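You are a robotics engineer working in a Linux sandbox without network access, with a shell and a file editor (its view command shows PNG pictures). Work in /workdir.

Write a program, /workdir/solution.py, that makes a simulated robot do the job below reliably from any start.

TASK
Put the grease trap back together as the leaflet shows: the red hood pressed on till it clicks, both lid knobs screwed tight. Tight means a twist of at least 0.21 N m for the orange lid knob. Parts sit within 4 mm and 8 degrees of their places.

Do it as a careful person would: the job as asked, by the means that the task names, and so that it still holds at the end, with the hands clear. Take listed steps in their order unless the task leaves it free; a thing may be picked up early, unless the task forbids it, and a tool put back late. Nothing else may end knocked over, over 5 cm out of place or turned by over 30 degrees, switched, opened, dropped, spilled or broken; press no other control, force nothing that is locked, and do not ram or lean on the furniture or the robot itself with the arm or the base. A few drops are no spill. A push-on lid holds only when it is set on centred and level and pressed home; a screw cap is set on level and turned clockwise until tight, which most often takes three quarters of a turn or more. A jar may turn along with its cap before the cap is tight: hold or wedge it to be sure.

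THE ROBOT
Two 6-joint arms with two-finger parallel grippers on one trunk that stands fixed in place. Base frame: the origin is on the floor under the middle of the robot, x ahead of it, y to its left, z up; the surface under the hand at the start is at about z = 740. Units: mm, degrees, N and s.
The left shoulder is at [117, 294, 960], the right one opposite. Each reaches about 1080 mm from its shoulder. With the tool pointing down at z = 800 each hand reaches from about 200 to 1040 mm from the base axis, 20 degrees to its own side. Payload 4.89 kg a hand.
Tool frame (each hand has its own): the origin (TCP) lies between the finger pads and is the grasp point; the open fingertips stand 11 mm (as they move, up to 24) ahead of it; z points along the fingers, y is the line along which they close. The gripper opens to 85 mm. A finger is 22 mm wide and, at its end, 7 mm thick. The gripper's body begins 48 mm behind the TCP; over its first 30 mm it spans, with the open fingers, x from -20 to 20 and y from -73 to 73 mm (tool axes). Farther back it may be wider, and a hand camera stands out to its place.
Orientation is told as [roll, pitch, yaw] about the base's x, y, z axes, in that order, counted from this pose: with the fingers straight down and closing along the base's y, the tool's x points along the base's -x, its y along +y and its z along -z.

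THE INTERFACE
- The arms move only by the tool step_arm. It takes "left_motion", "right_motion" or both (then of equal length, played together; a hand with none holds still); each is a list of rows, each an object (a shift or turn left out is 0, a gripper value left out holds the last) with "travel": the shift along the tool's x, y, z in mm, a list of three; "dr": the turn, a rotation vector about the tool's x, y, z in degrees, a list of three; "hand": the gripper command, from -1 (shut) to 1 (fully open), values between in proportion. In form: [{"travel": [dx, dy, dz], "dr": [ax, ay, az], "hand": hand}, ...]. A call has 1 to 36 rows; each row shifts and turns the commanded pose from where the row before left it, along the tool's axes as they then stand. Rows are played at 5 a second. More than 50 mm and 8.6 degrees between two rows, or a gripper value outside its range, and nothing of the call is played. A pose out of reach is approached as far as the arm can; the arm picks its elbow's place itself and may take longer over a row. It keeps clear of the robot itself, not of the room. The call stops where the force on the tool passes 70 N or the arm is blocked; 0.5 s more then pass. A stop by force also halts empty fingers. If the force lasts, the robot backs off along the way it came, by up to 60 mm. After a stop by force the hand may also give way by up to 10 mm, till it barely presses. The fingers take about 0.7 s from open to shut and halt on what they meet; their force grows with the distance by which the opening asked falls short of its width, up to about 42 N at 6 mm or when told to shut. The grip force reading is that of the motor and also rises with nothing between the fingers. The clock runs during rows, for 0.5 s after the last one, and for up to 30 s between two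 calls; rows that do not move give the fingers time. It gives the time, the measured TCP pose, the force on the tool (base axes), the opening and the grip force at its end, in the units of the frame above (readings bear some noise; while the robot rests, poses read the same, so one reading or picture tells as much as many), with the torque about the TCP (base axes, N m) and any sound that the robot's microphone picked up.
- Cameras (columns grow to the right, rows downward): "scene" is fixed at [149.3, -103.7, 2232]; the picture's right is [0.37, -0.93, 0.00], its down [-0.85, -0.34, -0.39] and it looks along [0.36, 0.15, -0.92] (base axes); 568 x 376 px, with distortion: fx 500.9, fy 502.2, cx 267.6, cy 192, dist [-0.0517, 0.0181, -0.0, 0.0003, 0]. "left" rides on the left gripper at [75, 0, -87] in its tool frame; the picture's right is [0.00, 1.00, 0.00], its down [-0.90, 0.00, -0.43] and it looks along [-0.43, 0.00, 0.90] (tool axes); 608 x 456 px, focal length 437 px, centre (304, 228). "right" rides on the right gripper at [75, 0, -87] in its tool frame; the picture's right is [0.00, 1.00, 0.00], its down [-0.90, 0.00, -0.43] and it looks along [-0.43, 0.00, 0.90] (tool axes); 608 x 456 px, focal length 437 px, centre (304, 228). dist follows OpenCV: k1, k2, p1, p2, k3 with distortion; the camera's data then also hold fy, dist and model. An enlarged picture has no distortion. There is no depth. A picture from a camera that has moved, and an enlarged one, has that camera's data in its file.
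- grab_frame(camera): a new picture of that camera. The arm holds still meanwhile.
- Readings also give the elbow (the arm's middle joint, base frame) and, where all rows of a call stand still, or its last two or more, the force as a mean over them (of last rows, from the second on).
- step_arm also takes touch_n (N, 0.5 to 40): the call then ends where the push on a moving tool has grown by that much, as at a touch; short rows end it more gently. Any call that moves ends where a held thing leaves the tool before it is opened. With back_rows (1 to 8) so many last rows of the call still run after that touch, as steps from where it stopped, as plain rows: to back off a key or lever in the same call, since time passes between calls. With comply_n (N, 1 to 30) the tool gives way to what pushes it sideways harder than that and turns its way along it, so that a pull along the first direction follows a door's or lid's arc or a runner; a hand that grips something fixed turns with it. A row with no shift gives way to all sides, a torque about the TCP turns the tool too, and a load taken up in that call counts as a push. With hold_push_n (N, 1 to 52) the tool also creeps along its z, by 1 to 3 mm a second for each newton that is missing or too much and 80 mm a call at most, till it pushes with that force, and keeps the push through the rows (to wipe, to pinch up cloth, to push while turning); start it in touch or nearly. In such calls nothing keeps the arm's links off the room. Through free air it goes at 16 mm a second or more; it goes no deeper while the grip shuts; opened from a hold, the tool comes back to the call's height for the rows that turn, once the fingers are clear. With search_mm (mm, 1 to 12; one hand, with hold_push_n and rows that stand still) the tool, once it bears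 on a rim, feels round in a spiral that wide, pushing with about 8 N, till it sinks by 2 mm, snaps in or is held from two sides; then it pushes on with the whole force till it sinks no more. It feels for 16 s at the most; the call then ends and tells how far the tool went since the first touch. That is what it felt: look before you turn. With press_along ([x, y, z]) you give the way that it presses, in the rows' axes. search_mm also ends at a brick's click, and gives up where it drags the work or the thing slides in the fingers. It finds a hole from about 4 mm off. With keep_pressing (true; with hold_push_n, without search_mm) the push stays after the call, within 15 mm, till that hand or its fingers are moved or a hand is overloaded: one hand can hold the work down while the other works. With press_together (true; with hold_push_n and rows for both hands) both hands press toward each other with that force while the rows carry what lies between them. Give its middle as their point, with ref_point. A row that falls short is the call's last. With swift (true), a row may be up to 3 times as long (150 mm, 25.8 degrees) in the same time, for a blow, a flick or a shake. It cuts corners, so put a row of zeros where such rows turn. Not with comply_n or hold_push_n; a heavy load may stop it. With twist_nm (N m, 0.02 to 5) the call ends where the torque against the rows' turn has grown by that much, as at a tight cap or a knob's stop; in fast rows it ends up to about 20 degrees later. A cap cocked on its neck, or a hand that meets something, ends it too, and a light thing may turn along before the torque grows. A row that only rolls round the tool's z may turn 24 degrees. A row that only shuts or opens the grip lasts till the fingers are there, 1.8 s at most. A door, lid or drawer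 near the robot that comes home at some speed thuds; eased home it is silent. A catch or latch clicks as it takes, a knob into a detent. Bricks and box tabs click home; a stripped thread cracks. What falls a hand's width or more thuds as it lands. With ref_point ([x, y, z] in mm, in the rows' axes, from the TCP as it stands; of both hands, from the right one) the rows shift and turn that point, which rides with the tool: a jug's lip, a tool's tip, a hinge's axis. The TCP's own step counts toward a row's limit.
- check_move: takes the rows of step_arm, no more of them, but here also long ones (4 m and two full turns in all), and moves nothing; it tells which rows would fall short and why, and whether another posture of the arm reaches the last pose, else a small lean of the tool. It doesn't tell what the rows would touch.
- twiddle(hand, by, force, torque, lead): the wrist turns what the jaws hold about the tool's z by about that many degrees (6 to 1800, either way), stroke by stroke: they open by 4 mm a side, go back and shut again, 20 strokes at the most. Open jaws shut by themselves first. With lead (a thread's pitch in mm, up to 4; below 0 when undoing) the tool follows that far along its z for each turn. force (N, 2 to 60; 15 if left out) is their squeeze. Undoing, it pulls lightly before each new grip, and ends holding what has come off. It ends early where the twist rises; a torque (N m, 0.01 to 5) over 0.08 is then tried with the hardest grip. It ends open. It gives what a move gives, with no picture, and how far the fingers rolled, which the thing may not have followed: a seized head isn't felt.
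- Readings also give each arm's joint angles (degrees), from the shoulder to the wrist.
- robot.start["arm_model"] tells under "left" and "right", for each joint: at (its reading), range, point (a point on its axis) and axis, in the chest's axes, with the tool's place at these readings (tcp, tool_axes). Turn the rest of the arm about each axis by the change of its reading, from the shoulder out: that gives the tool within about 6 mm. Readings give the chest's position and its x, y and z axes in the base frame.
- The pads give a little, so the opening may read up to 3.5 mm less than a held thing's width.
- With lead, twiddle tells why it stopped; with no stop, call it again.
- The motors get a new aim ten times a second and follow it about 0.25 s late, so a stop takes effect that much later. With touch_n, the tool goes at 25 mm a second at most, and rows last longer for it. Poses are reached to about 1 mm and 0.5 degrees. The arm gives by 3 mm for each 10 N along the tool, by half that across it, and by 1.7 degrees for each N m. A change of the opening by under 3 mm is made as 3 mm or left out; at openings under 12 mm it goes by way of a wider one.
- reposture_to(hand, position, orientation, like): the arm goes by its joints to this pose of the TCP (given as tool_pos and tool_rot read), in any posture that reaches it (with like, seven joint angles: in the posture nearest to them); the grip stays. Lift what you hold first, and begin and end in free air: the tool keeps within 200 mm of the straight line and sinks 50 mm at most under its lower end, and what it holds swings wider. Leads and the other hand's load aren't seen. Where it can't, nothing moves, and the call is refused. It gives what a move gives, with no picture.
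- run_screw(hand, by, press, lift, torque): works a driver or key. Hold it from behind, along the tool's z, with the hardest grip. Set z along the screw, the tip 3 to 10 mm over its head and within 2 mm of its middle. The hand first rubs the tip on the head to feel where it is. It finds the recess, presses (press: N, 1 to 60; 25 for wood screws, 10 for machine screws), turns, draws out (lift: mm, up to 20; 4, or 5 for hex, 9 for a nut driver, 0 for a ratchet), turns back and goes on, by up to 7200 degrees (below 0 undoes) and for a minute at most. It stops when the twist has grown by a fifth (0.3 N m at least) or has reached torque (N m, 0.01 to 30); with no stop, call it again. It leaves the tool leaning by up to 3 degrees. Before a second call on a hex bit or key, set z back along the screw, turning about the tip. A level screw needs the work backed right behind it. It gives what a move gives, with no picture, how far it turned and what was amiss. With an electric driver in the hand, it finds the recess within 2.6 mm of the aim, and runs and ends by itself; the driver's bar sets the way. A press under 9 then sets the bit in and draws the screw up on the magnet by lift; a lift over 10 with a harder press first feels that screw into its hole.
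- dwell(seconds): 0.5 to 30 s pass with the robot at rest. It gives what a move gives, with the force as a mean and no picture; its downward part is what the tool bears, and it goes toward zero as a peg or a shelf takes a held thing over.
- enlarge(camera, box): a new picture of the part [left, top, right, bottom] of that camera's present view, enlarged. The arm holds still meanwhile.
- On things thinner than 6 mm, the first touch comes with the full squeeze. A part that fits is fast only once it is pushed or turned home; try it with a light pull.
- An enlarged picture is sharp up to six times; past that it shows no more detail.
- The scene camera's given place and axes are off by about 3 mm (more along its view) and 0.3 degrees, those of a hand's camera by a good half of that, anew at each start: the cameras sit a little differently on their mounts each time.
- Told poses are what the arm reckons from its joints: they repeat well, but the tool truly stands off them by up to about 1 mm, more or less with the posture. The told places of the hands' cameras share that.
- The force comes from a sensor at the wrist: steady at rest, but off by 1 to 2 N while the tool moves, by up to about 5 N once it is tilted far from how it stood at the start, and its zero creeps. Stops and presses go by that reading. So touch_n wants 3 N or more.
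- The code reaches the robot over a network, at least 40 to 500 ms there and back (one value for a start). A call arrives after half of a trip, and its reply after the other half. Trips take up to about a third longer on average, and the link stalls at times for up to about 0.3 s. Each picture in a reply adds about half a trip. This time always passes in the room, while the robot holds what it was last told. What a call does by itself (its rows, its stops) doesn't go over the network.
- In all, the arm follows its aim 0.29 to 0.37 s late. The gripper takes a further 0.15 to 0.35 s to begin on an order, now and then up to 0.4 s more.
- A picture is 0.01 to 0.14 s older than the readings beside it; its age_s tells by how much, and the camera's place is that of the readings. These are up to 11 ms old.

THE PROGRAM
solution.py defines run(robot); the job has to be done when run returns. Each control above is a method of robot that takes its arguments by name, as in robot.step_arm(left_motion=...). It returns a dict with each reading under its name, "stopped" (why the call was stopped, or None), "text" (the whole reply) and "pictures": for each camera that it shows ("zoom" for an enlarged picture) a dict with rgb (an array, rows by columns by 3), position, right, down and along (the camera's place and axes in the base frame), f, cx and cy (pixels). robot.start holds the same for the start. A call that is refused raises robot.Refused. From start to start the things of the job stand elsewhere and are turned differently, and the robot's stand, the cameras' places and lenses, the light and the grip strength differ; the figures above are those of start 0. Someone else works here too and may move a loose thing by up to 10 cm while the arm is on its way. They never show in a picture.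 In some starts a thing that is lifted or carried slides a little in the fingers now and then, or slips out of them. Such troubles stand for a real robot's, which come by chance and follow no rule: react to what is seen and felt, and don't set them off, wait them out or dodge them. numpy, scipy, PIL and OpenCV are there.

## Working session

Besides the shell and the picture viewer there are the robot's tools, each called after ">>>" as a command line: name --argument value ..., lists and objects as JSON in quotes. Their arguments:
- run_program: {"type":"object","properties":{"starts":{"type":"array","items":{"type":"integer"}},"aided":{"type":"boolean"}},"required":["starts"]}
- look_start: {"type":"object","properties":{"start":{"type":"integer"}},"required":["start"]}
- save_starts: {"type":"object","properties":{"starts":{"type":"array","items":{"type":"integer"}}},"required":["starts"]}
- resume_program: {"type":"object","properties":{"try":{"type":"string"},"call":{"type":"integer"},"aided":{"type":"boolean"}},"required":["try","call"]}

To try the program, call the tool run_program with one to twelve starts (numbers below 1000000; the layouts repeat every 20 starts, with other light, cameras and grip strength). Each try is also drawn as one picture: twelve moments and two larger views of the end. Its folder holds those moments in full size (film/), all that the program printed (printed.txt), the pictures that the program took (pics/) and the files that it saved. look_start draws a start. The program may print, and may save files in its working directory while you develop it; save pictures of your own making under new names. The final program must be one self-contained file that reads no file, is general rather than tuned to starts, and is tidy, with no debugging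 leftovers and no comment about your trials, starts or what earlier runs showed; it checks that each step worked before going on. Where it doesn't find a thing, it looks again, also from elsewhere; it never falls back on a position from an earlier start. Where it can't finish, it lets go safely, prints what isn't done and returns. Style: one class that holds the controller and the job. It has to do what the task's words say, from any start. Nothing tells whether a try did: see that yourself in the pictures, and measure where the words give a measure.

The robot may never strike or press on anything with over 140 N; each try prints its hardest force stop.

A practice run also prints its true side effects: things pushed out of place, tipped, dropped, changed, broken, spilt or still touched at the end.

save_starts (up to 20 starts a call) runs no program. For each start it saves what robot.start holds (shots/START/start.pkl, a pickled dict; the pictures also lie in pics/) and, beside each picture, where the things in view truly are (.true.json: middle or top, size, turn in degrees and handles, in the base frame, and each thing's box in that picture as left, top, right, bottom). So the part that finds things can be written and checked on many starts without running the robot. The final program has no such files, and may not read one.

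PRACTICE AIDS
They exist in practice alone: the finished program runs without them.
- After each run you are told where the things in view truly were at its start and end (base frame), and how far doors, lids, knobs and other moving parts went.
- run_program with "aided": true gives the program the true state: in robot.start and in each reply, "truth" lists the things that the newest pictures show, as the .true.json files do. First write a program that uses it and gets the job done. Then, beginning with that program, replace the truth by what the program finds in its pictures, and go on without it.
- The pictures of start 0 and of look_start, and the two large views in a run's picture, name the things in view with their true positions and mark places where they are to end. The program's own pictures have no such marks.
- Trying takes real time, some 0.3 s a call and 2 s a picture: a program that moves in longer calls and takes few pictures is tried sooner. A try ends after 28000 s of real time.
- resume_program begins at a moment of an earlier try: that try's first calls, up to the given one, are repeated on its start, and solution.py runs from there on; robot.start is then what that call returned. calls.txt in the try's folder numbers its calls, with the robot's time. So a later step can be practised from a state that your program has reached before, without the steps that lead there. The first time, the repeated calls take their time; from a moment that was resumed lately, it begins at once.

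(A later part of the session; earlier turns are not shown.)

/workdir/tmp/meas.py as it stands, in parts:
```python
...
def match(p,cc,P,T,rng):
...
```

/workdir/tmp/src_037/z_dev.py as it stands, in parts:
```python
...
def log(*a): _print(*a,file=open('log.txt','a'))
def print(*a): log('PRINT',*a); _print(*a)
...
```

```bash
cd /workdir; sed -n 330,630p src/d_job.py
```

```text
            return cost
        room = clearance(apply(tool, hand_points(opening)), self.obstacles(item))
        wanted_room = 14 if item.way is item.thing else 35
        was_blocked = any(apart(tool, other) < 30 and norm(turn_of(inv(tool) @ other)) < 25 for other in self.blocked)
        return cost + max(0.0, wanted_room - room) / 3 + 40 * (room < 1) + 10 * was_blocked

    def best_turn(self, hand, item, pose, *how):
        """The cost and the turn of the best way round to have the hand on a part at that pose."""
        step = 10 if item.way.is_round else 180 if item.way is item.thing else 360
        return min((self.cost_of(hand, item, pose @ upright(yaw=turn), *how), turn) for turn in range(0, 360, step))

    def plan(self, item):
        """Chooses the hand, its lean and which way round it takes and sets the part."""
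        thing, options = item.thing, []
        for hand, lean, seat in itertools.product(HANDS, range(0, 31, 6), self.free_seats(thing)):
            grasp = grasp_of(thing, lean)
            take_cost, take_turn = self.best_turn(hand, item, item.pose, grasp, thing.width + thing.margin, 40)
            set_cost, set_turn = self.best_turn(hand, item, self.trap.pose @ seat, grasp, thing.width + LET_GO,
                                                hover_height(thing))
            change_cost = 0.5 * (hand in self.parked) + 0.5 * (hand not in self.camera_shift)
            options.append(SimpleNamespace(
                cost=take_cost + set_cost + change_cost + lean / 4, item=item, thing=thing, hand=hand, grasp=grasp,
                source=item.pose @ upright(yaw=take_turn), seat=seat, target=seat @ upright(yaw=set_turn)))
        return cheapest(options)

    # ------------------------------------------------------------ taking and setting

    def place(self, item):
        """Takes a part from the table and sets it on its seat."""
        for lost in (self.trap, item):
            if lost.is_lost:
                self.search(lost)
        self.rescue(item)
        plan = self.plan(item)
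        if plan.hand not in self.camera_shift:
            self.calibrate(plan.hand)
        if item.thing is LID and apart(item.pose, self.trap.pose) > 150:  # Once it is held, the lid hides the trap.
            self.travel(plan.hand, viewpoint(plan.hand, self.trap.pose, 390), OPEN)
            if not self.sight_trap(self.look(plan.hand)):
                self.lose(self.trap)
        self.take(plan)
        try:
            self.insert(plan)
        except Slip as slip:
            print(f"Trouble: {slip}.")
        self.let_go(plan)
        under_hand = upright((*self.aim[plan.hand][:2, 3], TABLE))
        if not self.sits(plan.hand, item, plan.seat):
            item.pose, item.has_fallen = under_hand, True
            self.lose(item)
        item.seat = plan.seat
        return plan

    def take(self, plan):
        """Comes down on a part, looking twice on the way whether it is still there, and grips it."""
        hand, thing = plan.hand, plan.thing
        over = thing.top - thing.tips + 12
        grip = plan.source @ plan.grasp
        self.travel(hand, raised(grip, max(over + 30, CLEAR_HEIGHT + 25 - grip[2, 3])), OPEN)
        self.sight_source(plan)
        self.descend(hand, between(self.aim[hand], raised(plan.source @ plan.grasp, over), 5), thing.width + thing.margin)
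        self.sight_source(plan)
        grip = plan.source @ plan.grasp
        self.follow(hand, arrival(self.aim[hand], raised(grip, over - 4)))
        self.descend(hand, between(self.aim[hand], grip, 4))
        self.grip(plan)
        view = self.look(hand)
        plan.taken_at, plan.held = view.tool, centred(inv(view.tool) @ plan.source)
        plan.seen = inv(view.tool) @ fit(thing, view.tool @ plan.held, [view], IN_HAND, (5, 3, 2)).pose

    def sight_source(self, plan):
        item = plan.item
        found = self.sightings(self.look(plan.hand), item, plan.source)
        if found:
            item.way, item.pose = found[0].thing, found[0].pose
        if not found or item.way is not item.thing or norm((item.pose - plan.source)[:3, 3]) > 12:
            self.lose(item)
        plan.source = nearest_way(item.pose, plan.source, plan.thing.is_round)

    def descend(self, hand, path, opening=None):
        if self.follow(hand, path, opening, touch_n=6) and norm((self.aim[hand] - path[-1])[:3, 3]) > 3:
            self.blocked.append(path[-1])
            raise Trouble(f"the {hand} hand met something on its way down")

    def grip(self, plan):
        self.set_opening(plan.hand, SHUT)
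        self.carrying = plan
        if self.width(plan.hand) < 2:
            plan.item.empty.append(plan.source)
        if not self.is_gripping(plan):
            self.lose(plan.item)

    def tool_at_seat(self, plan):
        return self.trap.pose @ plan.target @ inv(plan.held)

    def short_of_seat(self, plan):
        return (self.tool(plan.hand) - self.tool_at_seat(plan))[2, 3]

    def line_up(self, plan):
        """Measures the held part and the trap from high over the seat."""
        goal = self.tool_at_seat(plan)
        self.travel(plan.hand, raised(goal, max(CLEAR_HEIGHT + plan.grasp[2, 3], TABLE + 270) - goal[2, 3]))
        view = self.look(plan.hand)
        self.sight_held(view, plan)
        if plan.thing is not LID:
            hide(view, [apply(view.tool @ plan.held, corners(solid + [[-2], [2]])) for solid in plan.thing.solids])
            if not self.sight_trap(view):
                self.lose(self.trap)
        if plan.thing is KNOB:
            self.sight_stud(view, plan.seat)

    def way_in(self, plan, nudge):
        """The tool's path from over the seat to just past it: slow where the part enters and where it lands."""
        hand, thing = plan.hand, plan.thing
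        seat = rigid((self.trap.pose @ plan.seat)[:3, :2] @ nudge) @ self.trap.pose @ plan.target
        entry, side = thing.entry - plan.seat[2, 3], 0

        def tool_at(height, shift=0.0, slant=0.0):
            return seat @ rigid((side * shift, 0, height), (0, side * slant, 0)) @ inv(plan.held)

        if thing is BAFFLE or thing is WEIR:  # One corner goes in first and then slides down its wall.
            side = -np.sign(seat[:3, 0] @ (seat[:3, 3] - shoulder(hand)))
            stations = [(tool_at(entry + 12, -3, 3), 0), (tool_at(entry, -3, 3), 2), (tool_at(entry, 0.6, 3), 1.2),
                        (tool_at(entry - 6, 0.6, 3), 1.2), (tool_at(entry - 14), 1.2)]
        else:
            stations = [(tool_at(hover_height(thing)), 0), (tool_at(entry + 4), 5), (tool_at(max(entry - 9, 4)), 1.2)]
        path = [stations[0][0]]
        for pose, step in stations[1:] + [(tool_at(4), 5), (tool_at(-7), 1.2)]:
            path += between(path[-1], pose, step, 0.5)
        return path

    def insert(self, plan):
        """Lowers the held part till it rests on its seat; if it catches, tries again a little aside."""
        hand, thing = plan.hand, plan.thing
        plan.rest = self.trap.pose @ plan.seat
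        for nudge in NUDGES:
            self.line_up(plan)
            path = self.way_in(plan, nudge)
            self.follow(hand, arrival(self.aim[hand], path[0]))
            self.follow(hand, path[1:], touch_n=4)
            if self.short_of_seat(plan) > 2.5:
                self.sight_held(self.look(hand), plan)
            for feeling in ({}, {"search_mm": 3}):
                if thing.is_round and self.short_of_seat(plan) > 2.5:
                    self.push_down(hand, 10, **feeling)
            if -6 < self.short_of_seat(plan) < 3.5:
                plan.rest = self.tool(hand) @ plan.held
                return
        raise Trouble(f"the {thing.name} does not go onto its seat")

    def let_go(self, plan):
        self.carrying = None
        self.set_opening(plan.hand, plan.thing.width + LET_GO)
        self.track(plan.hand)
        self.move(plan.hand, within_reach(plan.hand, raised(self.aim[plan.hand], plan.thing.top - plan.thing.tips + 10)), 10)

    def put_back(self):
        """Sets a held part down where it was taken; a hand that has lost it just opens."""
        plan = self.carrying
        if plan and self.is_gripping(plan):
            with suppress(Trouble):
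                self.travel(plan.hand, raised(plan.taken_at, 45))
                self.move(plan.hand, raised(plan.taken_at, -3), 3, touch_n=4)
        if plan:
            with suppress(Trouble):
                self.let_go(plan)

    # ------------------------------------------------------------ fallen parts

    def free_spots(self, item):
        """The roomiest places on the table among those where parts have stood and midway between them."""
        places = [other.pose[:2, 3] for other in self.items]
        spots = [upright((*(a + b) / 2, TABLE)) for a, b in itertools.combinations_with_replacement(places, 2)]
        return sorted(spots, key=lambda spot: -clearance([spot[:3, 3]], self.obstacles(item)))[:6]

    def plan_rescue(self, item):
        """Chooses the hand, the move and the spot that best help a fallen part up."""
        way, options = item.way, []
        opening = way.width + 24
        targets = [spot @ upright(yaw=yaw) for spot in self.free_spots(item) for yaw in range(0, 360, 20)]
        for hand, (grasp, then, release) in itertools.product(HANDS, rescue_moves(way)):
            take_cost, turn = self.best_turn(hand, item, item.pose, grasp, opening, 70)
            source, tools = item.pose @ upright(yaw=turn), [release, release @ BACK_OFF]
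            if then is not item.thing:
                tools.append(rescue_moves(then)[0][0])
            for target in targets:
                cost = take_cost + sum(self.cost_of(hand, item, target, tool, opening, 70) for tool in tools)
                options.append(SimpleNamespace(
                    cost=cost + 10 * (then is way), item=item, thing=way, hand=hand, opening=opening, grasp=grasp,
                    source=source, taken_at=source @ grasp, then=then, target=target, set_at=target @ release))
        return cheapest(options)

    def rescue(self, item):
        """Makes a part stand upright, if it doesn't."""
        for _ in range(4):
            if item.way is item.thing:
                return
            print(f"The {item.thing.name} has to be turned upright.")
            self.carry_over(self.plan_rescue(item))
            if item.way is item.thing:
                self.search(item)
        raise Trouble(f"the {item.thing.name} does not come upright")

    def carry_over(self, plan):
        """Takes a fallen part and sets it down on a free spot; the hand comes and goes along its fingers."""
        hand, item, before = plan.hand, plan.item, plan.taken_at @ BACK_OFF
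        self.travel(hand, raised(before, 90), plan.opening)
        self.descend(hand, between(self.aim[hand], before, 5) + between(before, plan.taken_at, 4))
        self.grip(plan)
        item.is_lost = True
        self.travel(hand, raised(plan.set_at, 30))
        self.move(hand, plan.set_at, 3, touch_n=4)
        self.carrying, item.way, item.pose = None, plan.then, plan.target
        self.set_opening(hand, plan.opening)
        self.move(hand, plan.set_at @ BACK_OFF, 8)

    # ------------------------------------------------------------ pressing and screwing

    def press_hood(self, plan):
        """Presses on the middle of the hood with the shut fingers till it clicks."""
        hand, lean = plan.hand, lean_of(plan.grasp)
        fingertips = rigid((FINGER_HALF_WIDTH * (lean > 1), 0, fingertip(SHUT)))
        on_top = raised(self.trap.pose @ plan.target, HOOD.top) @ pointing_down(lean=lean) @ inv(fingertips)
        self.travel(hand, raised(on_top, 35), SHUT)
        self.move(hand, raised(on_top, -4), 2.5, touch_n=4)
        for force in (28, 38, 48):
            self.push_down(hand, force)
            if self.clicked:
                break
        self.move(hand, raised(on_top, 30), 10)
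        if not self.clicked:
            raise Trouble("the hood did not click")

    def screw_knob(self, plan):
        """Turns a knob clockwise, stroke by stroke, till it is tight."""
        hand, lid_top = plan.hand, self.trap.pose[2, 3] + LID_TOP
        knob = upright(plan.rest[:3, 3], yaw_of(self.trap.pose @ plan.target))

        def tool_at(turn, sink=0.0):
            return raised(knob, -min(sink, max(0.0, knob[2, 3] - lid_top))) @ upright(yaw=turn) @ plan.grasp

        first, last = self.stroke_ends(plan, tool_at)
        self.travel(hand, raised(tool_at(first), 25), KNOB.width + LET_GO)
        self.descend(hand, between(self.aim[hand], tool_at(first), 4))
        for _ in range(4 + 2000 // (first - last + 8)):
            self.set_opening(hand, SHUT)
            if not self.is_gripping(plan):
                raise Trouble("the fingers did not close on the lid knob")
            end = self.stroke(hand, knob, lambda turn: tool_at(turn, THREAD_PITCH * (first - turn) / 360), first, last)
            knob = tool_at(0, THREAD_PITCH * (first - end) / 360) @ inv(plan.grasp)
            loaded = self.twist(hand, knob)
            self.set_opening(hand, KNOB.width + LET_GO)
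            if loaded - self.twist(hand, knob) > TWIST_NEEDED:
                break
            self.follow(hand, [tool_at(turn) for turn in np.linspace(end, first, int((first - end) / 7.5) + 2)])
        else:
            raise Trouble("the lid knob does not get tight")
        self.let_go(plan)
        if not self.sits(hand, plan.item, rigid((*plan.seat[:2, 3], LID_TOP))):
            raise Trouble("the lid knob is not down on the lid")

    def stroke_ends(self, plan, tool_at):
        """The turns, counter-clockwise and clockwise, between which the hand can hold the knob."""
        points, around = hand_points(KNOB.width + LET_GO), self.obstacles(plan.item)

        def is_free(turn):
            tool = tool_at(turn)
            return effort(plan.hand, tool, 25, 25) < np.inf and clearance(apply(tool, points), around) > 1

        return [way * 8 * len(list(itertools.takewhile(is_free, range(way * 8, way * 360, way * 8))))
                for way in (1, -1)]

    def stroke(self, hand, knob, tool_at, first, last):
        """Turns briskly till the knob resists, then in small steps while the twist grows; gives the turn reached."""
        if not self.follow(hand, [tool_at(turn) for turn in range(first - 8, last - 1, -8)], twist_nm=0.1):
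            return last
        middle = (first + last) / 2
        turn, twists = middle + wrap(yaw_of(self.aim[hand]) - yaw_of(knob) - middle), [-np.inf] * 7
        while turn - 4 >= last:
            turn -= 4
            self.follow(hand, [tool_at(turn)])
            twists.append(self.twist(hand, knob))
            if twists[-1] > TWIST_AIMED or twists[-1] < twists[-8] + 0.03:
                break
        return turn

    def twist(self, hand, knob):
        """The torque on the hand about the knob's axis."""
        lever = (self.tool(hand) - knob)[:3, 3] / 1000
        return self.readings[f"{hand}_wrist_torque"][2] + np.cross(lever, self.readings[f"{hand}_force"])[2]


def run(robot):
    GreaseTrapJob(robot).run()
```

```bash
cd /workdir; cat src/z_dev.py; cat tmp/dev.py; cat tmp/ed.py; cat tmp/sum.sh tmp/r.sh; cat tmp/mk_resume.py; cat tmp/q27.py tmp/q28.py
```

```text
import pickle, time, traceback
TN={'trap':'steel grease trap','standpipe':'white standpipe','hood':'red pipe hood','blue baffle':'blue baffle','yellow weir plate':'yellow weir plate','basket':'green strainer basket','lid':'grey trap lid','lid knob':'orange lid knob'}
np.set_printoptions(suppress=True,precision=1,linewidth=200)
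_print=print
def log(*a): _print(*a,file=open('log.txt','a'))
def print(*a): log('PRINT',*a); _print(*a)
def six(T): return np.r_[T[:3,3],turn_of(T)]
class Spy:
    def __init__(s,r): s.r=r; s.start=r.start; s.Refused=r.Refused; s.n=0; s.truth=None
    def __getattr__(s,k):
        def f(**a):
            s.n+=1; o=getattr(s.r,k)(**a); s.truth=o.get('truth') or s.truth
            if k not in('grab_frame','enlarge'):
                h='left' if 'left_motion' in a or a.get('hand')=='left' else 'right'
                ex=[l[:90] for l in o['text'].split('\n') if not l.startswith(('left','right','time','chest'))]
                log('   #%d'%s.n,o['time_s'],h[0],len(a.get(h+'_motion',[])),{x:y for x,y in a.items() if 'motion' not in x and x not in('press_along','ref_point')},o[h+'_tool_pos'],o[h+'_tool_rot'],'F',o[h+'_force'],o[h+'_wrist_torque'],'w',o[h+'_grip_width'],*ex)
            return o
        return f
class Dev(GreaseTrapJob):
    nv=0; tag=''
    def look(s,hand):
        v=super().look(hand); s.nv+=1
        log('   view',s.nv,s.tag,hand)
        return v
    def true(s,name,near):
        T=s.robot.truth or []
        if isinstance(T,dict): T=T.get('things',[])
        T=[t for t in T if t['name']==TN[name]]
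        if not T: return None
        t=min(T,key=lambda t:norm(np.array(t['centre'][:2])-near[:2,3])); return (t['centre'],t['yaw'],t['tilt'],t['foot_top_z'])
    def survey(s):
        super().survey()
        for it in [s.trap]+s.items: log('survey',it.thing.name,it.pose[:3,3],round(yaw_of(it.pose),1))
    def sightings(s,view,item,near=None):
        f=super().sightings(view,item,near)
        if f or near is not None: log('   cand',item.thing.name,[(round(float(a.score),2),[k for k,w in enumerate(FALLEN) if w is a.thing],*a.pose[:3,3].round(1).tolist(),round(float(yaw_of(a.pose)),1)) for a in f[:3]])
        return f
    def search(s,item): log('SEARCH',item.thing.name); super().search(item)
    def calibrate(s,hand):
        super().calibrate(hand); log('calib',hand,six(s.camera_shift[hand]).round(2).tolist(),s.trap.pose[:3,3],round(yaw_of(s.trap.pose),2))
    def sight_trap(s,view):
        th,off=s.landmark(); r=fit(th,s.trap.pose@off,[view],NEARLY_KNOWN); old=s.trap.pose
        ok=super().sight_trap(view); log('trap',round(r.support,2),s.trap.pose[:3,3],round(yaw_of(s.trap.pose),2),'change',six(inv(old)@s.trap.pose).round(2).tolist()); return ok
    def plan(s,item,*a):
        p=super().plan(item,*a); log('PLAN',item.thing.name,p.hand,'lean',round(lean_of(p.grasp)),'cost',round(p.cost,1),'yaws',round(yaw_of(p.source)),round(yaw_of(s.trap.pose@p.target))); return p
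    def plan_rescue(s,item):
        t0=time.time(); p=super().plan_rescue(item); log('took',time.time()-t0); log('RIGHTING',p.hand,round(p.cost,1),p.taken_at[:3,3],round(yaw_of(p.taken_at)),round(lean_of(p.taken_at)),p.set_at[:3,3],round(yaw_of(p.set_at)),round(lean_of(p.set_at))); return p
    def sight_held(s,view,plan):
        old=plan.held; super().sight_held(view,plan); r=fit(plan.item.thing,view.tool@plan.seen,[view],SLIDING,(2,))
        log('inhand',plan.thing.name,round(r.support,2),'slid',round((inv(old)@plan.held)[2,3],1),'believed',(view.tool@plan.held)[:3,3],s.true(plan.item.thing.name,view.tool))
    def let_go(s,plan):
        if s.carrying and not s.is_gripping(plan):
            n=plan.thing.name; log('FELL',n,'call',s.robot.n,'from',plan.source[:3,3],'tool',s.tool(plan.hand)[:3,3],'in trap',apply(inv(s.trap.pose),s.tool(plan.hand)[:3,3]))
        super().let_go(plan)
    def line_up(s,plan):
        if hasattr(plan,'lined'): log('RETRY',plan.thing.name,'short',round(s.short_of_seat(plan),1))
        plan.lined=1; super().line_up(plan)
    def push_down(s,hand,force,**o):
        if s.carrying: log('SPIRAL' if o else 'PUSH',s.carrying.thing.name,round(s.short_of_seat(s.carrying),1))
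        super().push_down(hand,force,**o)
    def insert(s,plan):
        super().insert(plan); log('inserted',plan.thing.name,round(s.short_of_seat(plan),1),'off',(s.tool(plan.hand)-s.tool_at_seat(plan))[:2,3])
    def sits(s,hand,item,seat):
        n=s.nv; r=super().sits(hand,item,seat); log('sits',item.thing.name,r,'looks',s.nv-n,s.true(item.thing.name,s.tool(hand))); return r
    def twist(s,hand,knob):
        t=super().twist(hand,knob); log('   twist',round(t,2)); s.tw=getattr(s,'tw',[])+[t]; return t
    def screw_knob(s,plan):
        super().screw_knob(plan); log('TIGHT',round(s.tw[-2],2),'after opening',round(s.tw[-1],2),'time',s.readings['time_s'])
class Rec(Dev):
    def look(s,hand):
        real=s.robot.r.grab_frame; box_={}
        g=Spy.__getattr__(s.robot,'grab_frame')
        def grab(**a): o=g(**a); box_['p']=o['pictures'][hand]; return o
        s.robot.grab_frame=grab
        v=super().look(hand); del s.robot.grab_frame
        st=[f.name for f in traceback.extract_stack()][-5:-1]
        p=box_['p']; h=s.carrying
        pickle.dump(dict(png=cv2.imencode('.png',p['rgb'])[1],f=p['f'],cx=p['cx'],cy=p['cy'],pose=v.pose,tool=v.tool,width=s.width(hand),hand=hand,stack=st,trap=s.trap.pose,
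            items=[(i.thing.name,i.pose,i.seat) for i in s.items],hold=h and (h.thing.name,getattr(h,'held',None),getattr(h,'source',None),getattr(h,'seen',None)),truth=s.robot.truth),open('v%03d.pkl'%s.nv,'wb'))
        return v
EXTRA=None
def run(robot):
    (EXTRA or Rec)(Spy(robot)).run()
import sys,pickle,json,time
G={}
exec(open('src/a_shapes.py').read()+open('src/b_vision.py').read(),globals())
np.set_printoptions(suppress=True,linewidth=200)
TN={'trap':'steel grease trap','standpipe':'white standpipe','hood':'red pipe hood','blue baffle':'blue baffle','yellow weir plate':'yellow weir plate','basket':'green strainer basket','lid':'grey trap lid','lid knob':'orange lid knob'}
def campose(p):
    T=np.eye(4); T[:3,:3]=np.array([p['right'],p['down'],p['along']]).T; T[:3,3]=p['position']; return T
def truth(i):
    a={}
    for h in('left','right','scene'):
        for t in json.load(open(f'shots/{i%20}/pics/000_{h}.true.json'))['things']: a[(t['name'],*t['centre'])]=t
    return list(a.values())
def draw(view,items=(),mask=True):
    im=view.image[:,:,::-1].astype(np.uint8).copy()
    if mask: cv2.drawContours(im,cv2.findContours(view.usable,cv2.RETR_LIST,cv2.CHAIN_APPROX_SIMPLE)[0],-1,(255,0,255),1)
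    for th,pose in items:
        for u in project(view,apply(pose,visible_edges(view,th,pose)[:,:3])): cv2.circle(im,tuple((u*16).astype(int)),14,(255,255,0),-1,cv2.LINE_AA,4)
    return im
def mont(ims,cols,sc=1):
    ims=list(ims)
    while len(ims)%cols: ims.append(ims[0]*0)
    cv2.imwrite('tmp/m.png',cv2.resize(np.vstack([np.hstack(ims[i:i+cols]) for i in range(0,len(ims),cols)]),None,fx=sc,fy=sc,interpolation=cv2.INTER_AREA))
exec(open('src/c_arm.py').read(),globals())
import glob,os
THING={t.name:t for t in PARTS+(TRAP,)}
def loadv(f):
    d=SimpleNamespace(**pickle.load(open(f,'rb'))); d.file=f; d.rgb=cv2.imdecode(d.png,1)
    return d
def mk(d):
    v=make_view(dict(rgb=d.rgb,f=d.f,cx=d.cx,cy=d.cy),d.pose,[apply(d.tool,corners(b)) for b in finger_boxes(d.width)]); v.tool=d.tool; return v
def views(pat,where=None):
    for f in sorted(glob.glob(pat+'/v[0-9]*.pkl')):
        d=loadv(f)
        if where is None or where in d.stack: yield d
def crop(v,pt,r=60,z=3,items=()):
    u=project(v,[pt])[0]; M=np.array([[z,0,z*(r-u[0])],[0,z,z*(r-u[1])]],float)
    im=cv2.warpAffine(v.image[:,:,::-1].astype(np.uint8),M,(2*r*z,2*r*z),flags=cv2.INTER_CUBIC)
    for th,pose in items:
        for q in project(v,apply(pose,visible_edges(v,th,pose)[:,:3])): cv2.circle(im,tuple(((M@[*q,1])*16).astype(int)),16,(255,0,255),-1,cv2.LINE_AA,4)
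    return im
def show(v,th,pose,label='',z=1,r=None):
    e=visible_edges(v,th,pose); n,miss,found,ok=match_edges(v,pose,e,2)
    u=project(v,[apply(pose,[0,0,th.top*.7])])[0] if r else np.array([304,228.]); r=r or 228
    M=np.array([[z,0,z*(r-u[0])],[0,z,z*(r-u[1])]],float)
    im=cv2.warpAffine(v.image[:,:,::-1].astype(np.uint8),M,(int(2*r*z),)*2,flags=cv2.INTER_CUBIC)
    for q,a,k in zip(project(v,apply(pose,e[:,:3])),ok,found&(abs(miss)<1.2)):
        cv2.circle(im,tuple(((M@[*q,1])*16).astype(int)),24,(255,255,0) if a else (255,0,255) if k else (0,0,255),-1,cv2.LINE_AA,4)
    cv2.putText(im,label,(2,14),0,0.45,(0,255,255),1); return im
A,B,C,D,Z=['/workdir/src/'+x for x in('a_shapes.py','b_vision.py','c_arm.py','d_job.py','z_dev.py')]
def sub(f,a,b,n=1):
    s=open(f).read(); assert a in s,(f,a); open(f,'w').write(s.replace(a,b) if n==0 else s.replace(a,b,n))
def cut(f,a,b,new):
    s=open(f).read(); i=s.index(a); j=s.index(b,i+1) if b else len(s); open(f,'w').write(s[:i]+new+s[j:])
#!/bin/bash
for d in runs/$1_start*; do echo "== $d $(tail -1 $d/calls.txt | cut -c1-30)"; grep -E "^(FELL|PUSH|PRINT|RETRY|SPIRAL|SEARCH)|slid -?[1-9]|looks [23]|heard" $d/log.txt | grep -v "hold_push_n': 28.*snap" | cut -c1-${2:-150} | head -${3:-25}; done
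#!/bin/bash
for n in "$@"; do r=$(ls -d runs/${n}_*); echo == $r; grep -v "view\|^   #" $r/log.txt | cut -c1-170 | head -${L:-24}; grep stopped $r/log.txt | cut -c1-130 | head; done
import re,json
S=[('024_start17',24,8,0),('024_start3',29,10,0),('024_start7',76,24,0),('024_start14',24,8,0),('024_start14',63,20,1),('024_start12',61,19,1),('024_start9',24,8,6),('024_start7',89,28,1),('024_start11',91,29,4),('024_start17',82,26,4),('024_start16',28,10,0),('024_start7',37,12,6),('024_start12',24,8,6),('024_start3',42,14,1)]
T={}
for run,call,view,k in S:
    for l in open(f'runs/{run}/log.txt'):
        m=re.match(r'\s+#(\d+) ([\d.]+)',l)
        if m and int(m[1])==call: T[float(m[2])]=(f'/workdir/runs/{run}/v{view:03d}.pkl',k)
print(T)
open('tmp/x_resume.py','w').write('STATES=%r\n'%T+'''
class Res(Rec):
    def run(s):
        path,k=STATES[min(STATES,key=lambda t:abs(t-s.readings['time_s']))]; log('STATE',path,k)
        d=pickle.load(open(path,'rb')); s.trap.pose=d['trap']
        for it,(n,p,seat) in zip(s.items,d['items']): it.pose,it.seat=p,seat
        a,b=(i.pose for i in s.items if i.thing.foot); s.stand=upright((*(a+b)[:2,3]/2,TABLE),yaw_of(a))
        s.camera_shift={h:np.eye(4) for h in HANDS} if k else {}
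        it=s.items[k]; it.is_lost=it.has_fallen=True; it.pose=upright((*s.aim[d['hand']][:2,3],TABLE))
        try: s.persist(s.place,it)
        except (StopIteration,Trouble): pass
    def insert(s,plan):
        if plan.thing is PIPE: return super().insert(plan)
        s.fly(plan.hand,raised(s.aim[plan.hand],60)); v=s.look(plan.hand)
        log('HELD',(v.tool@plan.held)[:3,3],s.true(plan.thing.name,v.tool)); raise StopIteration
ATTEMPTS=3
EXTRA=Res
''')
exec(open('tmp/dev.py').read())
def tr(d,n):
    T=d.truth or []; T=T.get('things',T) if isinstance(T,dict) else T
    return [t for t in T if t['name']==TN[n]]
ims=[]
for run,n,k in(('038_start27','basket',3),('038_start39','basket',3),('038_start46','lid knob',2)):
    c=[]
    for d in views('runs/'+run):
        for t in tr(d,n):
            if t['tilt']>20:
                v=mk(d); u=project(v,[t['centre']])[0]; c.append((norm(u-(304,190))+norm(d.pose[:3,3]-t['centre'])/3,d,t))
    c.sort(key=lambda x:x[0]); seen=[]
    for _,d,t in c:
        if any(norm(d.pose-p)<20 for p in seen): continue
        seen.append(d.pose); print(d.file,t['centre'],t['tilt'],t['yaw'],t['foot_top_z']); r=130 if n=='basket' else 65
        ims.append(crop(mk(d),t['centre'],r,130//r*1 if 0 else 130//r))
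        if len(seen)==k: break
mont(ims,4,1.2)
exec(open('tmp/dev.py').read())
ims=[]; P=upright((779,319,746),-5)
for d in list(views('runs/038_start38'))[:14]:
    v=mk(d)
    if lookup(v.usable,project(v,apply(P,[(-70,0,108),(70,0,108),(0,0,108)]))).mean()<0.6: continue
    r=fit(WEIR,P,[v],STANDING); s=rate(v,WEIR,r); f=find(v,WEIR,746)
    print(d.file,round(r.support,2),round(s.score,2),[(round(x.score,2),x.pose[:2,3].round()) for x in f[:3]],[(p[:2,3].round(),round(yaw_of(p))) for p in outline_places(v,WEIR,746,P[:3,3],60,2)])
    ims.append(show(v,WEIR,s.pose,'%.2f'%s.score,z=1.6,r=170))
mont(ims,2)
```

```bash
cd /workdir; python3 tmp/q28.py; cp tmp/m.png tmp/m28.png; python3 tmp/q27.py; grep -v "^   #" runs/038_start38/log.txt | grep -n -i "weir\|baffle" | head -30 | cut -c1-200
```

```text
runs/038_start38/v005.pkl 0.79 0.79 [(np.float64(0.35), array([626., 655.])), (np.float64(0.34), array([625., 688.])), (np.float64(0.33), array([625., 637.]))] [(array([741., 347.]), 174), (array([777., 321.]), 0)]
runs/038_start38/v006.pkl 0.72 0.72 [(np.float64(0.36), array([737., 321.])), (np.float64(0.21), array([716., 322.])), (np.float64(0.18), array([711., 305.]))] [(array([735., 311.]), 177), (array([755., 313.]), 171)]
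runs/038_start27/v106.pkl [936.0, 545.0, 775.0] 125 168.0 [713.0, 838.0]
runs/038_start27/v058.pkl [936.0, 545.0, 775.0] 125 168.0 [713.0, 838.0]
runs/038_start27/v107.pkl [936.0, 545.0, 775.0] 125 168.0 [713.0, 838.0]
runs/038_start39/v213.pkl [789.0, 636.0, 775.0] 125 -69.0 [713.0, 838.0]
runs/038_start39/v202.pkl [789.0, 636.0, 775.0] 125 -69.0 [713.0, 838.0]
runs/038_start39/v057.pkl [789.0, 636.0, 775.0] 125 -69.0 [713.0, 838.0]
runs/038_start46/v134.pkl [1214.0, -208.0, 756.0] 90 121.0 [737.0, 776.0]
runs/038_start46/v091.pkl [1214.0, -208.0, 756.0] 90 121.0 [737.0, 776.0]
25:   cand blue baffle [(0.66, [], 773.9, 259.3, 746.4, 175.1), (0.5, [], 772.2, 276.4, 746.2, 175.0)]
26:   cand blue baffle [(0.66, [], 774.3, 269.9, 746.0, 175.3)]
27:SEARCH blue baffle
29:   cand blue baffle [(0.67, [], 773.0, 269.0, 746.1, 175.2)]
31:   cand blue baffle [(0.72, [], 773.8, 270.4, 746.3, 175.2)]
32:   cand yellow weir plate [(0.52, [], 755.9, 730.9, 746.2, 0.1)]
33:SEARCH yellow weir plate
35:   cand yellow weir plate [(0.5, [], 719.0, 731.1, 746.2, 0.1)]
37:   cand yellow weir plate []
39:   cand yellow weir plate [(0.71, [], 774.6, 727.1, 746.6, 0.1), (0.58, [], 684.3, 697.7, 746.8, 0.1), (0.57, [], 713.3, 730.3, 746.6, 2.0)]
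58:survey blue baffle [773.8 270.4 746.3] 175.2
59:survey yellow weir plate [774.6 727.1 746.6] 0.1
112:PLAN blue baffle left lean 0 cost 5.8 yaws -5 -73
114:   cand blue baffle [(0.88, [], 775.4, 268.7, 745.6, 175.1)]
116:   cand blue baffle [(0.87, [], 775.5, 268.5, 745.4, -4.9)]
119:inhand blue baffle 0.89 slid 0.0 believed [773.9  -2.6 929.1] ([774.0, -1.0, 993.0], -163.0, 0, [930.0, 1057.0])
121:inserted blue baffle -0.6 off [-0.3 -0.1]
124:sits blue baffle True looks 1 ([774.0, -1.0, 807.0], -163.0, 0, [744.0, 871.0])
125:PLAN yellow weir plate left lean 0 cost 1.0 yaws 0 -73
127:   cand yellow weir plate [(0.51, [], 770.7, 731.7, 746.1, 0.1)]
129:   cand yellow weir plate []
130:PRINT Trouble: the yellow weir plate is not where it was.
131:SEARCH yellow weir plate
133:   cand yellow weir plate []
135:   cand yellow weir plate [(0.46, [], 672.2, 719.0, 746.1, 177.6)]
137:   cand yellow weir plate [(0.68, [], 777.2, 725.0, 746.7, 0.0), (0.66, [], 727.1, 731.4, 746.2, -0.0)]
138:PLAN yellow weir plate left lean 0 cost 1.0 yaws 0 -73
140:   cand yellow weir plate [(0.54, [], 774.2, 727.0, 746.4, -0.0)]
142:   cand yellow weir plate []
143:PRINT Trouble: the yellow weir plate is not where it was.
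```

View /workdir/tmp/m28.png

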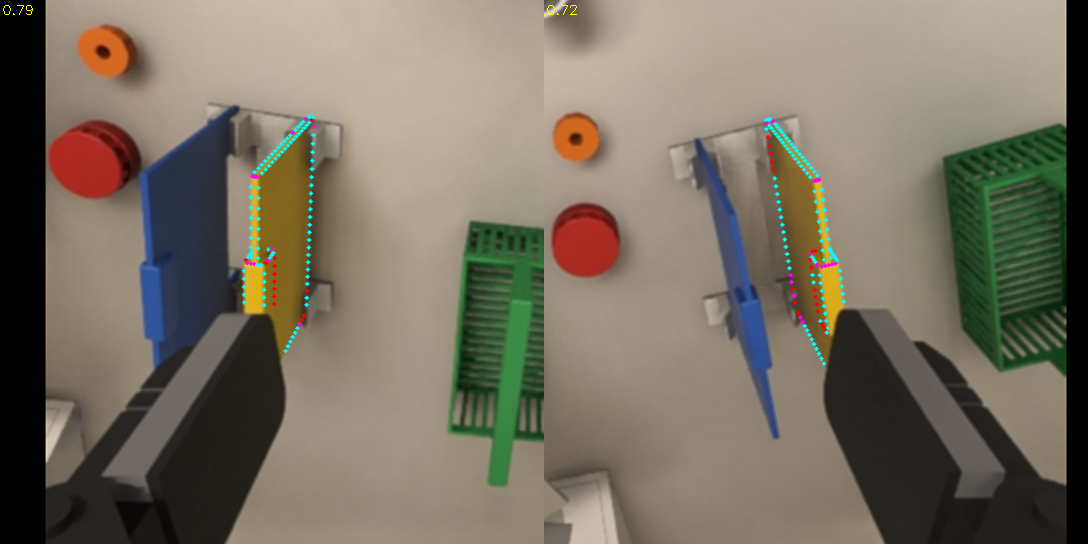

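View /workdir/tmp/m.png

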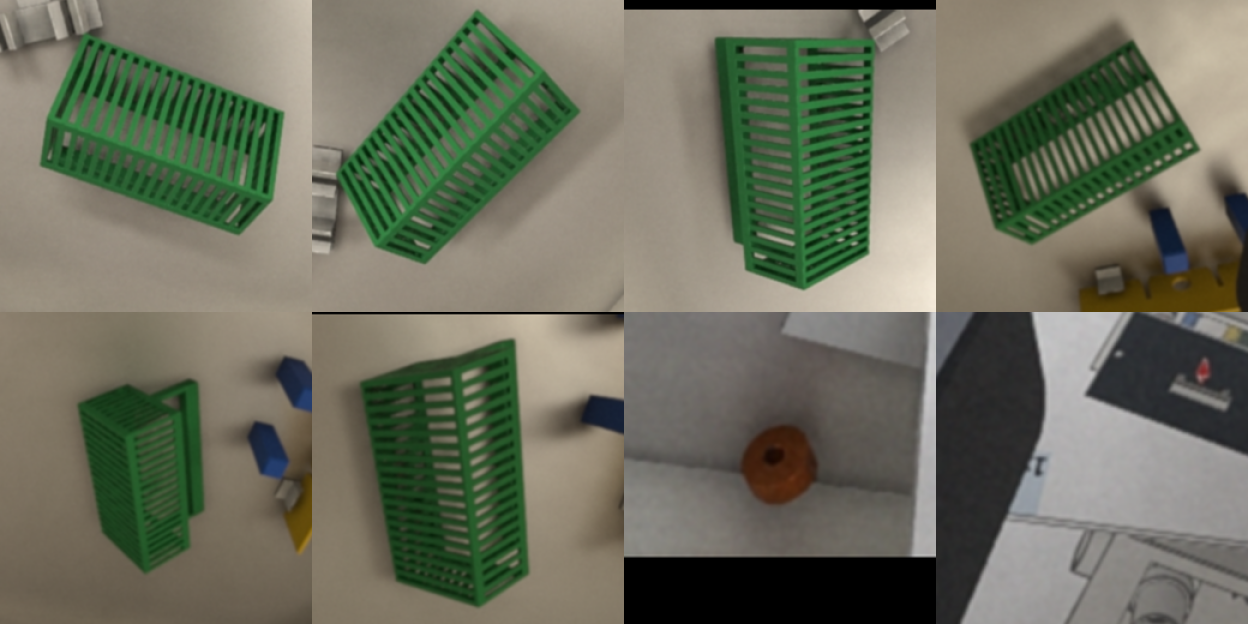

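```bash
cd /workdir; cat > tmp/q29.py <<'E'
import glob,re,ast,numpy as np,collections
res=collections.defaultdict(list)
for r in sorted(glob.glob('runs/0*_start*')):
    try: L=open(r+'/log.txt').read().split('\n')
    except: continue
    sv=collections.defaultdict(list)
    for l in L:
        m=re.match(r'survey (.*?) \[(.*?)\]',l)
        if m: sv[m[1]].append(np.array(m[2].split(),float))
    if not sv or r<'runs/020': continue
    for l in L:
        if l.startswith('survey'): break
        m=re.match(r'\s+cand (.*?) (\[.*)',l)
        if m:
            try: c=ast.literal_eval(m[2])
            except: continue
            for x in c:
                p=np.array([v for v in x[1:] if not isinstance(v,list)][:2])
                d=min(np.linalg.norm(p-q[:2]) for q in sv[m[1]])
                if d>70: res[m[1]].append((x[0],r[5:],p.round().tolist(),round(d)))
for k,v in res.items():
    print(k,len(v)); 
    for x in sorted(v,reverse=True)[:7]: print('   ',x)
E
python3 tmp/q29.py; ls runs | tr '\n' ' ' | tail -c 1500; grep -h "^SEARCH" runs/038*/log.txt runs/023*/log.txt | sort | uniq -c
```

```text
yellow weir plate 34
    (0.66, '023_start31', [626.0, 685.0], 449)
    (0.64, '023_start31', [541.0, 684.0], 472)
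    (0.64, '023_start26', [726.0, 685.0], 428)
    (0.63, '038_start26', [675.0, 644.0], 408)
    (0.6, '023_start26', [675.0, 644.0], 408)
    (0.58, '038_start38', [684.0, 698.0], 95)
    (0.58, '023_start31', [626.0, 684.0], 449)
lid 22
    (0.64, '038_start46', [778.0, 144.0], 502)
    (0.61, '023_start28', [730.0, -104.0], 94)
    (0.6, '023_start27', [745.0, -112.0], 95)
    (0.58, '038_start27', [746.0, -112.0], 95)
    (0.58, '038_start26', [791.0, 166.0], 525)
    (0.58, '023_start26', [791.0, 166.0], 525)
    (0.56, '038_start27', [613.0, -95.0], 97)
lid knob 2
    (0.54, '038_start45', [1084.0, 321.0], 452)
    (0.54, '038_start45', [1084.0, 321.0], 452)
002_start1 003_start0 004_start0 005_start0 006_start0 007_start0 008_start0 009_start0 010_start0 011_start0 012_start3 013_start3 014_start3 015_start0 015_start2 016_start0 017_start1 017_start10 017_start13 017_start4 017_start5 017_start6 018_start11 018_start12 018_start13 018_start14 018_start4 018_start7 018_start8 018_start9 019_start15 019_start16 019_start17 019_start18 019_start19 019_start20 019_start21 019_start22 019_start23 019_start24 019_start25 019_start3 020_start9 021_start9 022_start12 022_start16 022_start17 022_start3 023_start26 023_start27 023_start28 023_start29 023_start30 023_start31 023_start32 023_start33 023_start34 023_start35 023_start41 023_start42 024_start11 024_start12 024_start14 024_start16 024_start17 024_start3 024_start7 024_start9 025_start17 026_start9 027_start14 028_start14 029_start11 030_start7 031_start14 032_start3 033_start16 034_start3 035_start17 036_start7 037_start3 038_start26 038_start27 038_start36 038_start37 038_start38 038_start39 038_start40 038_start43 038_start44 038_start45 038_start46 038_start47      14 SEARCH basket
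     15 SEARCH blue baffle
      2 SEARCH hood
      3 SEARCH lid knob
      7 SEARCH standpipe
      2 SEARCH trap
     11 SEARCH yellow weir plate
```

```bash
cd /workdir; ls runs/038_start38/ | grep -v "^v" ; ls runs/038_start38/film; ls runs/038_start38/pics | head -3
```

```text
calls.txt
film
film.png
log.txt
pics
printed.txt
solution.py
00_0s.png
01_20s.png
02_38s.png
03_70s.png
04_99s.png
05_137s.png
06_181s.png
07_214s.png
08_254s.png
09_307s.png
10_363s.png
11_405s.png
000_left.json
000_left.png
000_right.json
```

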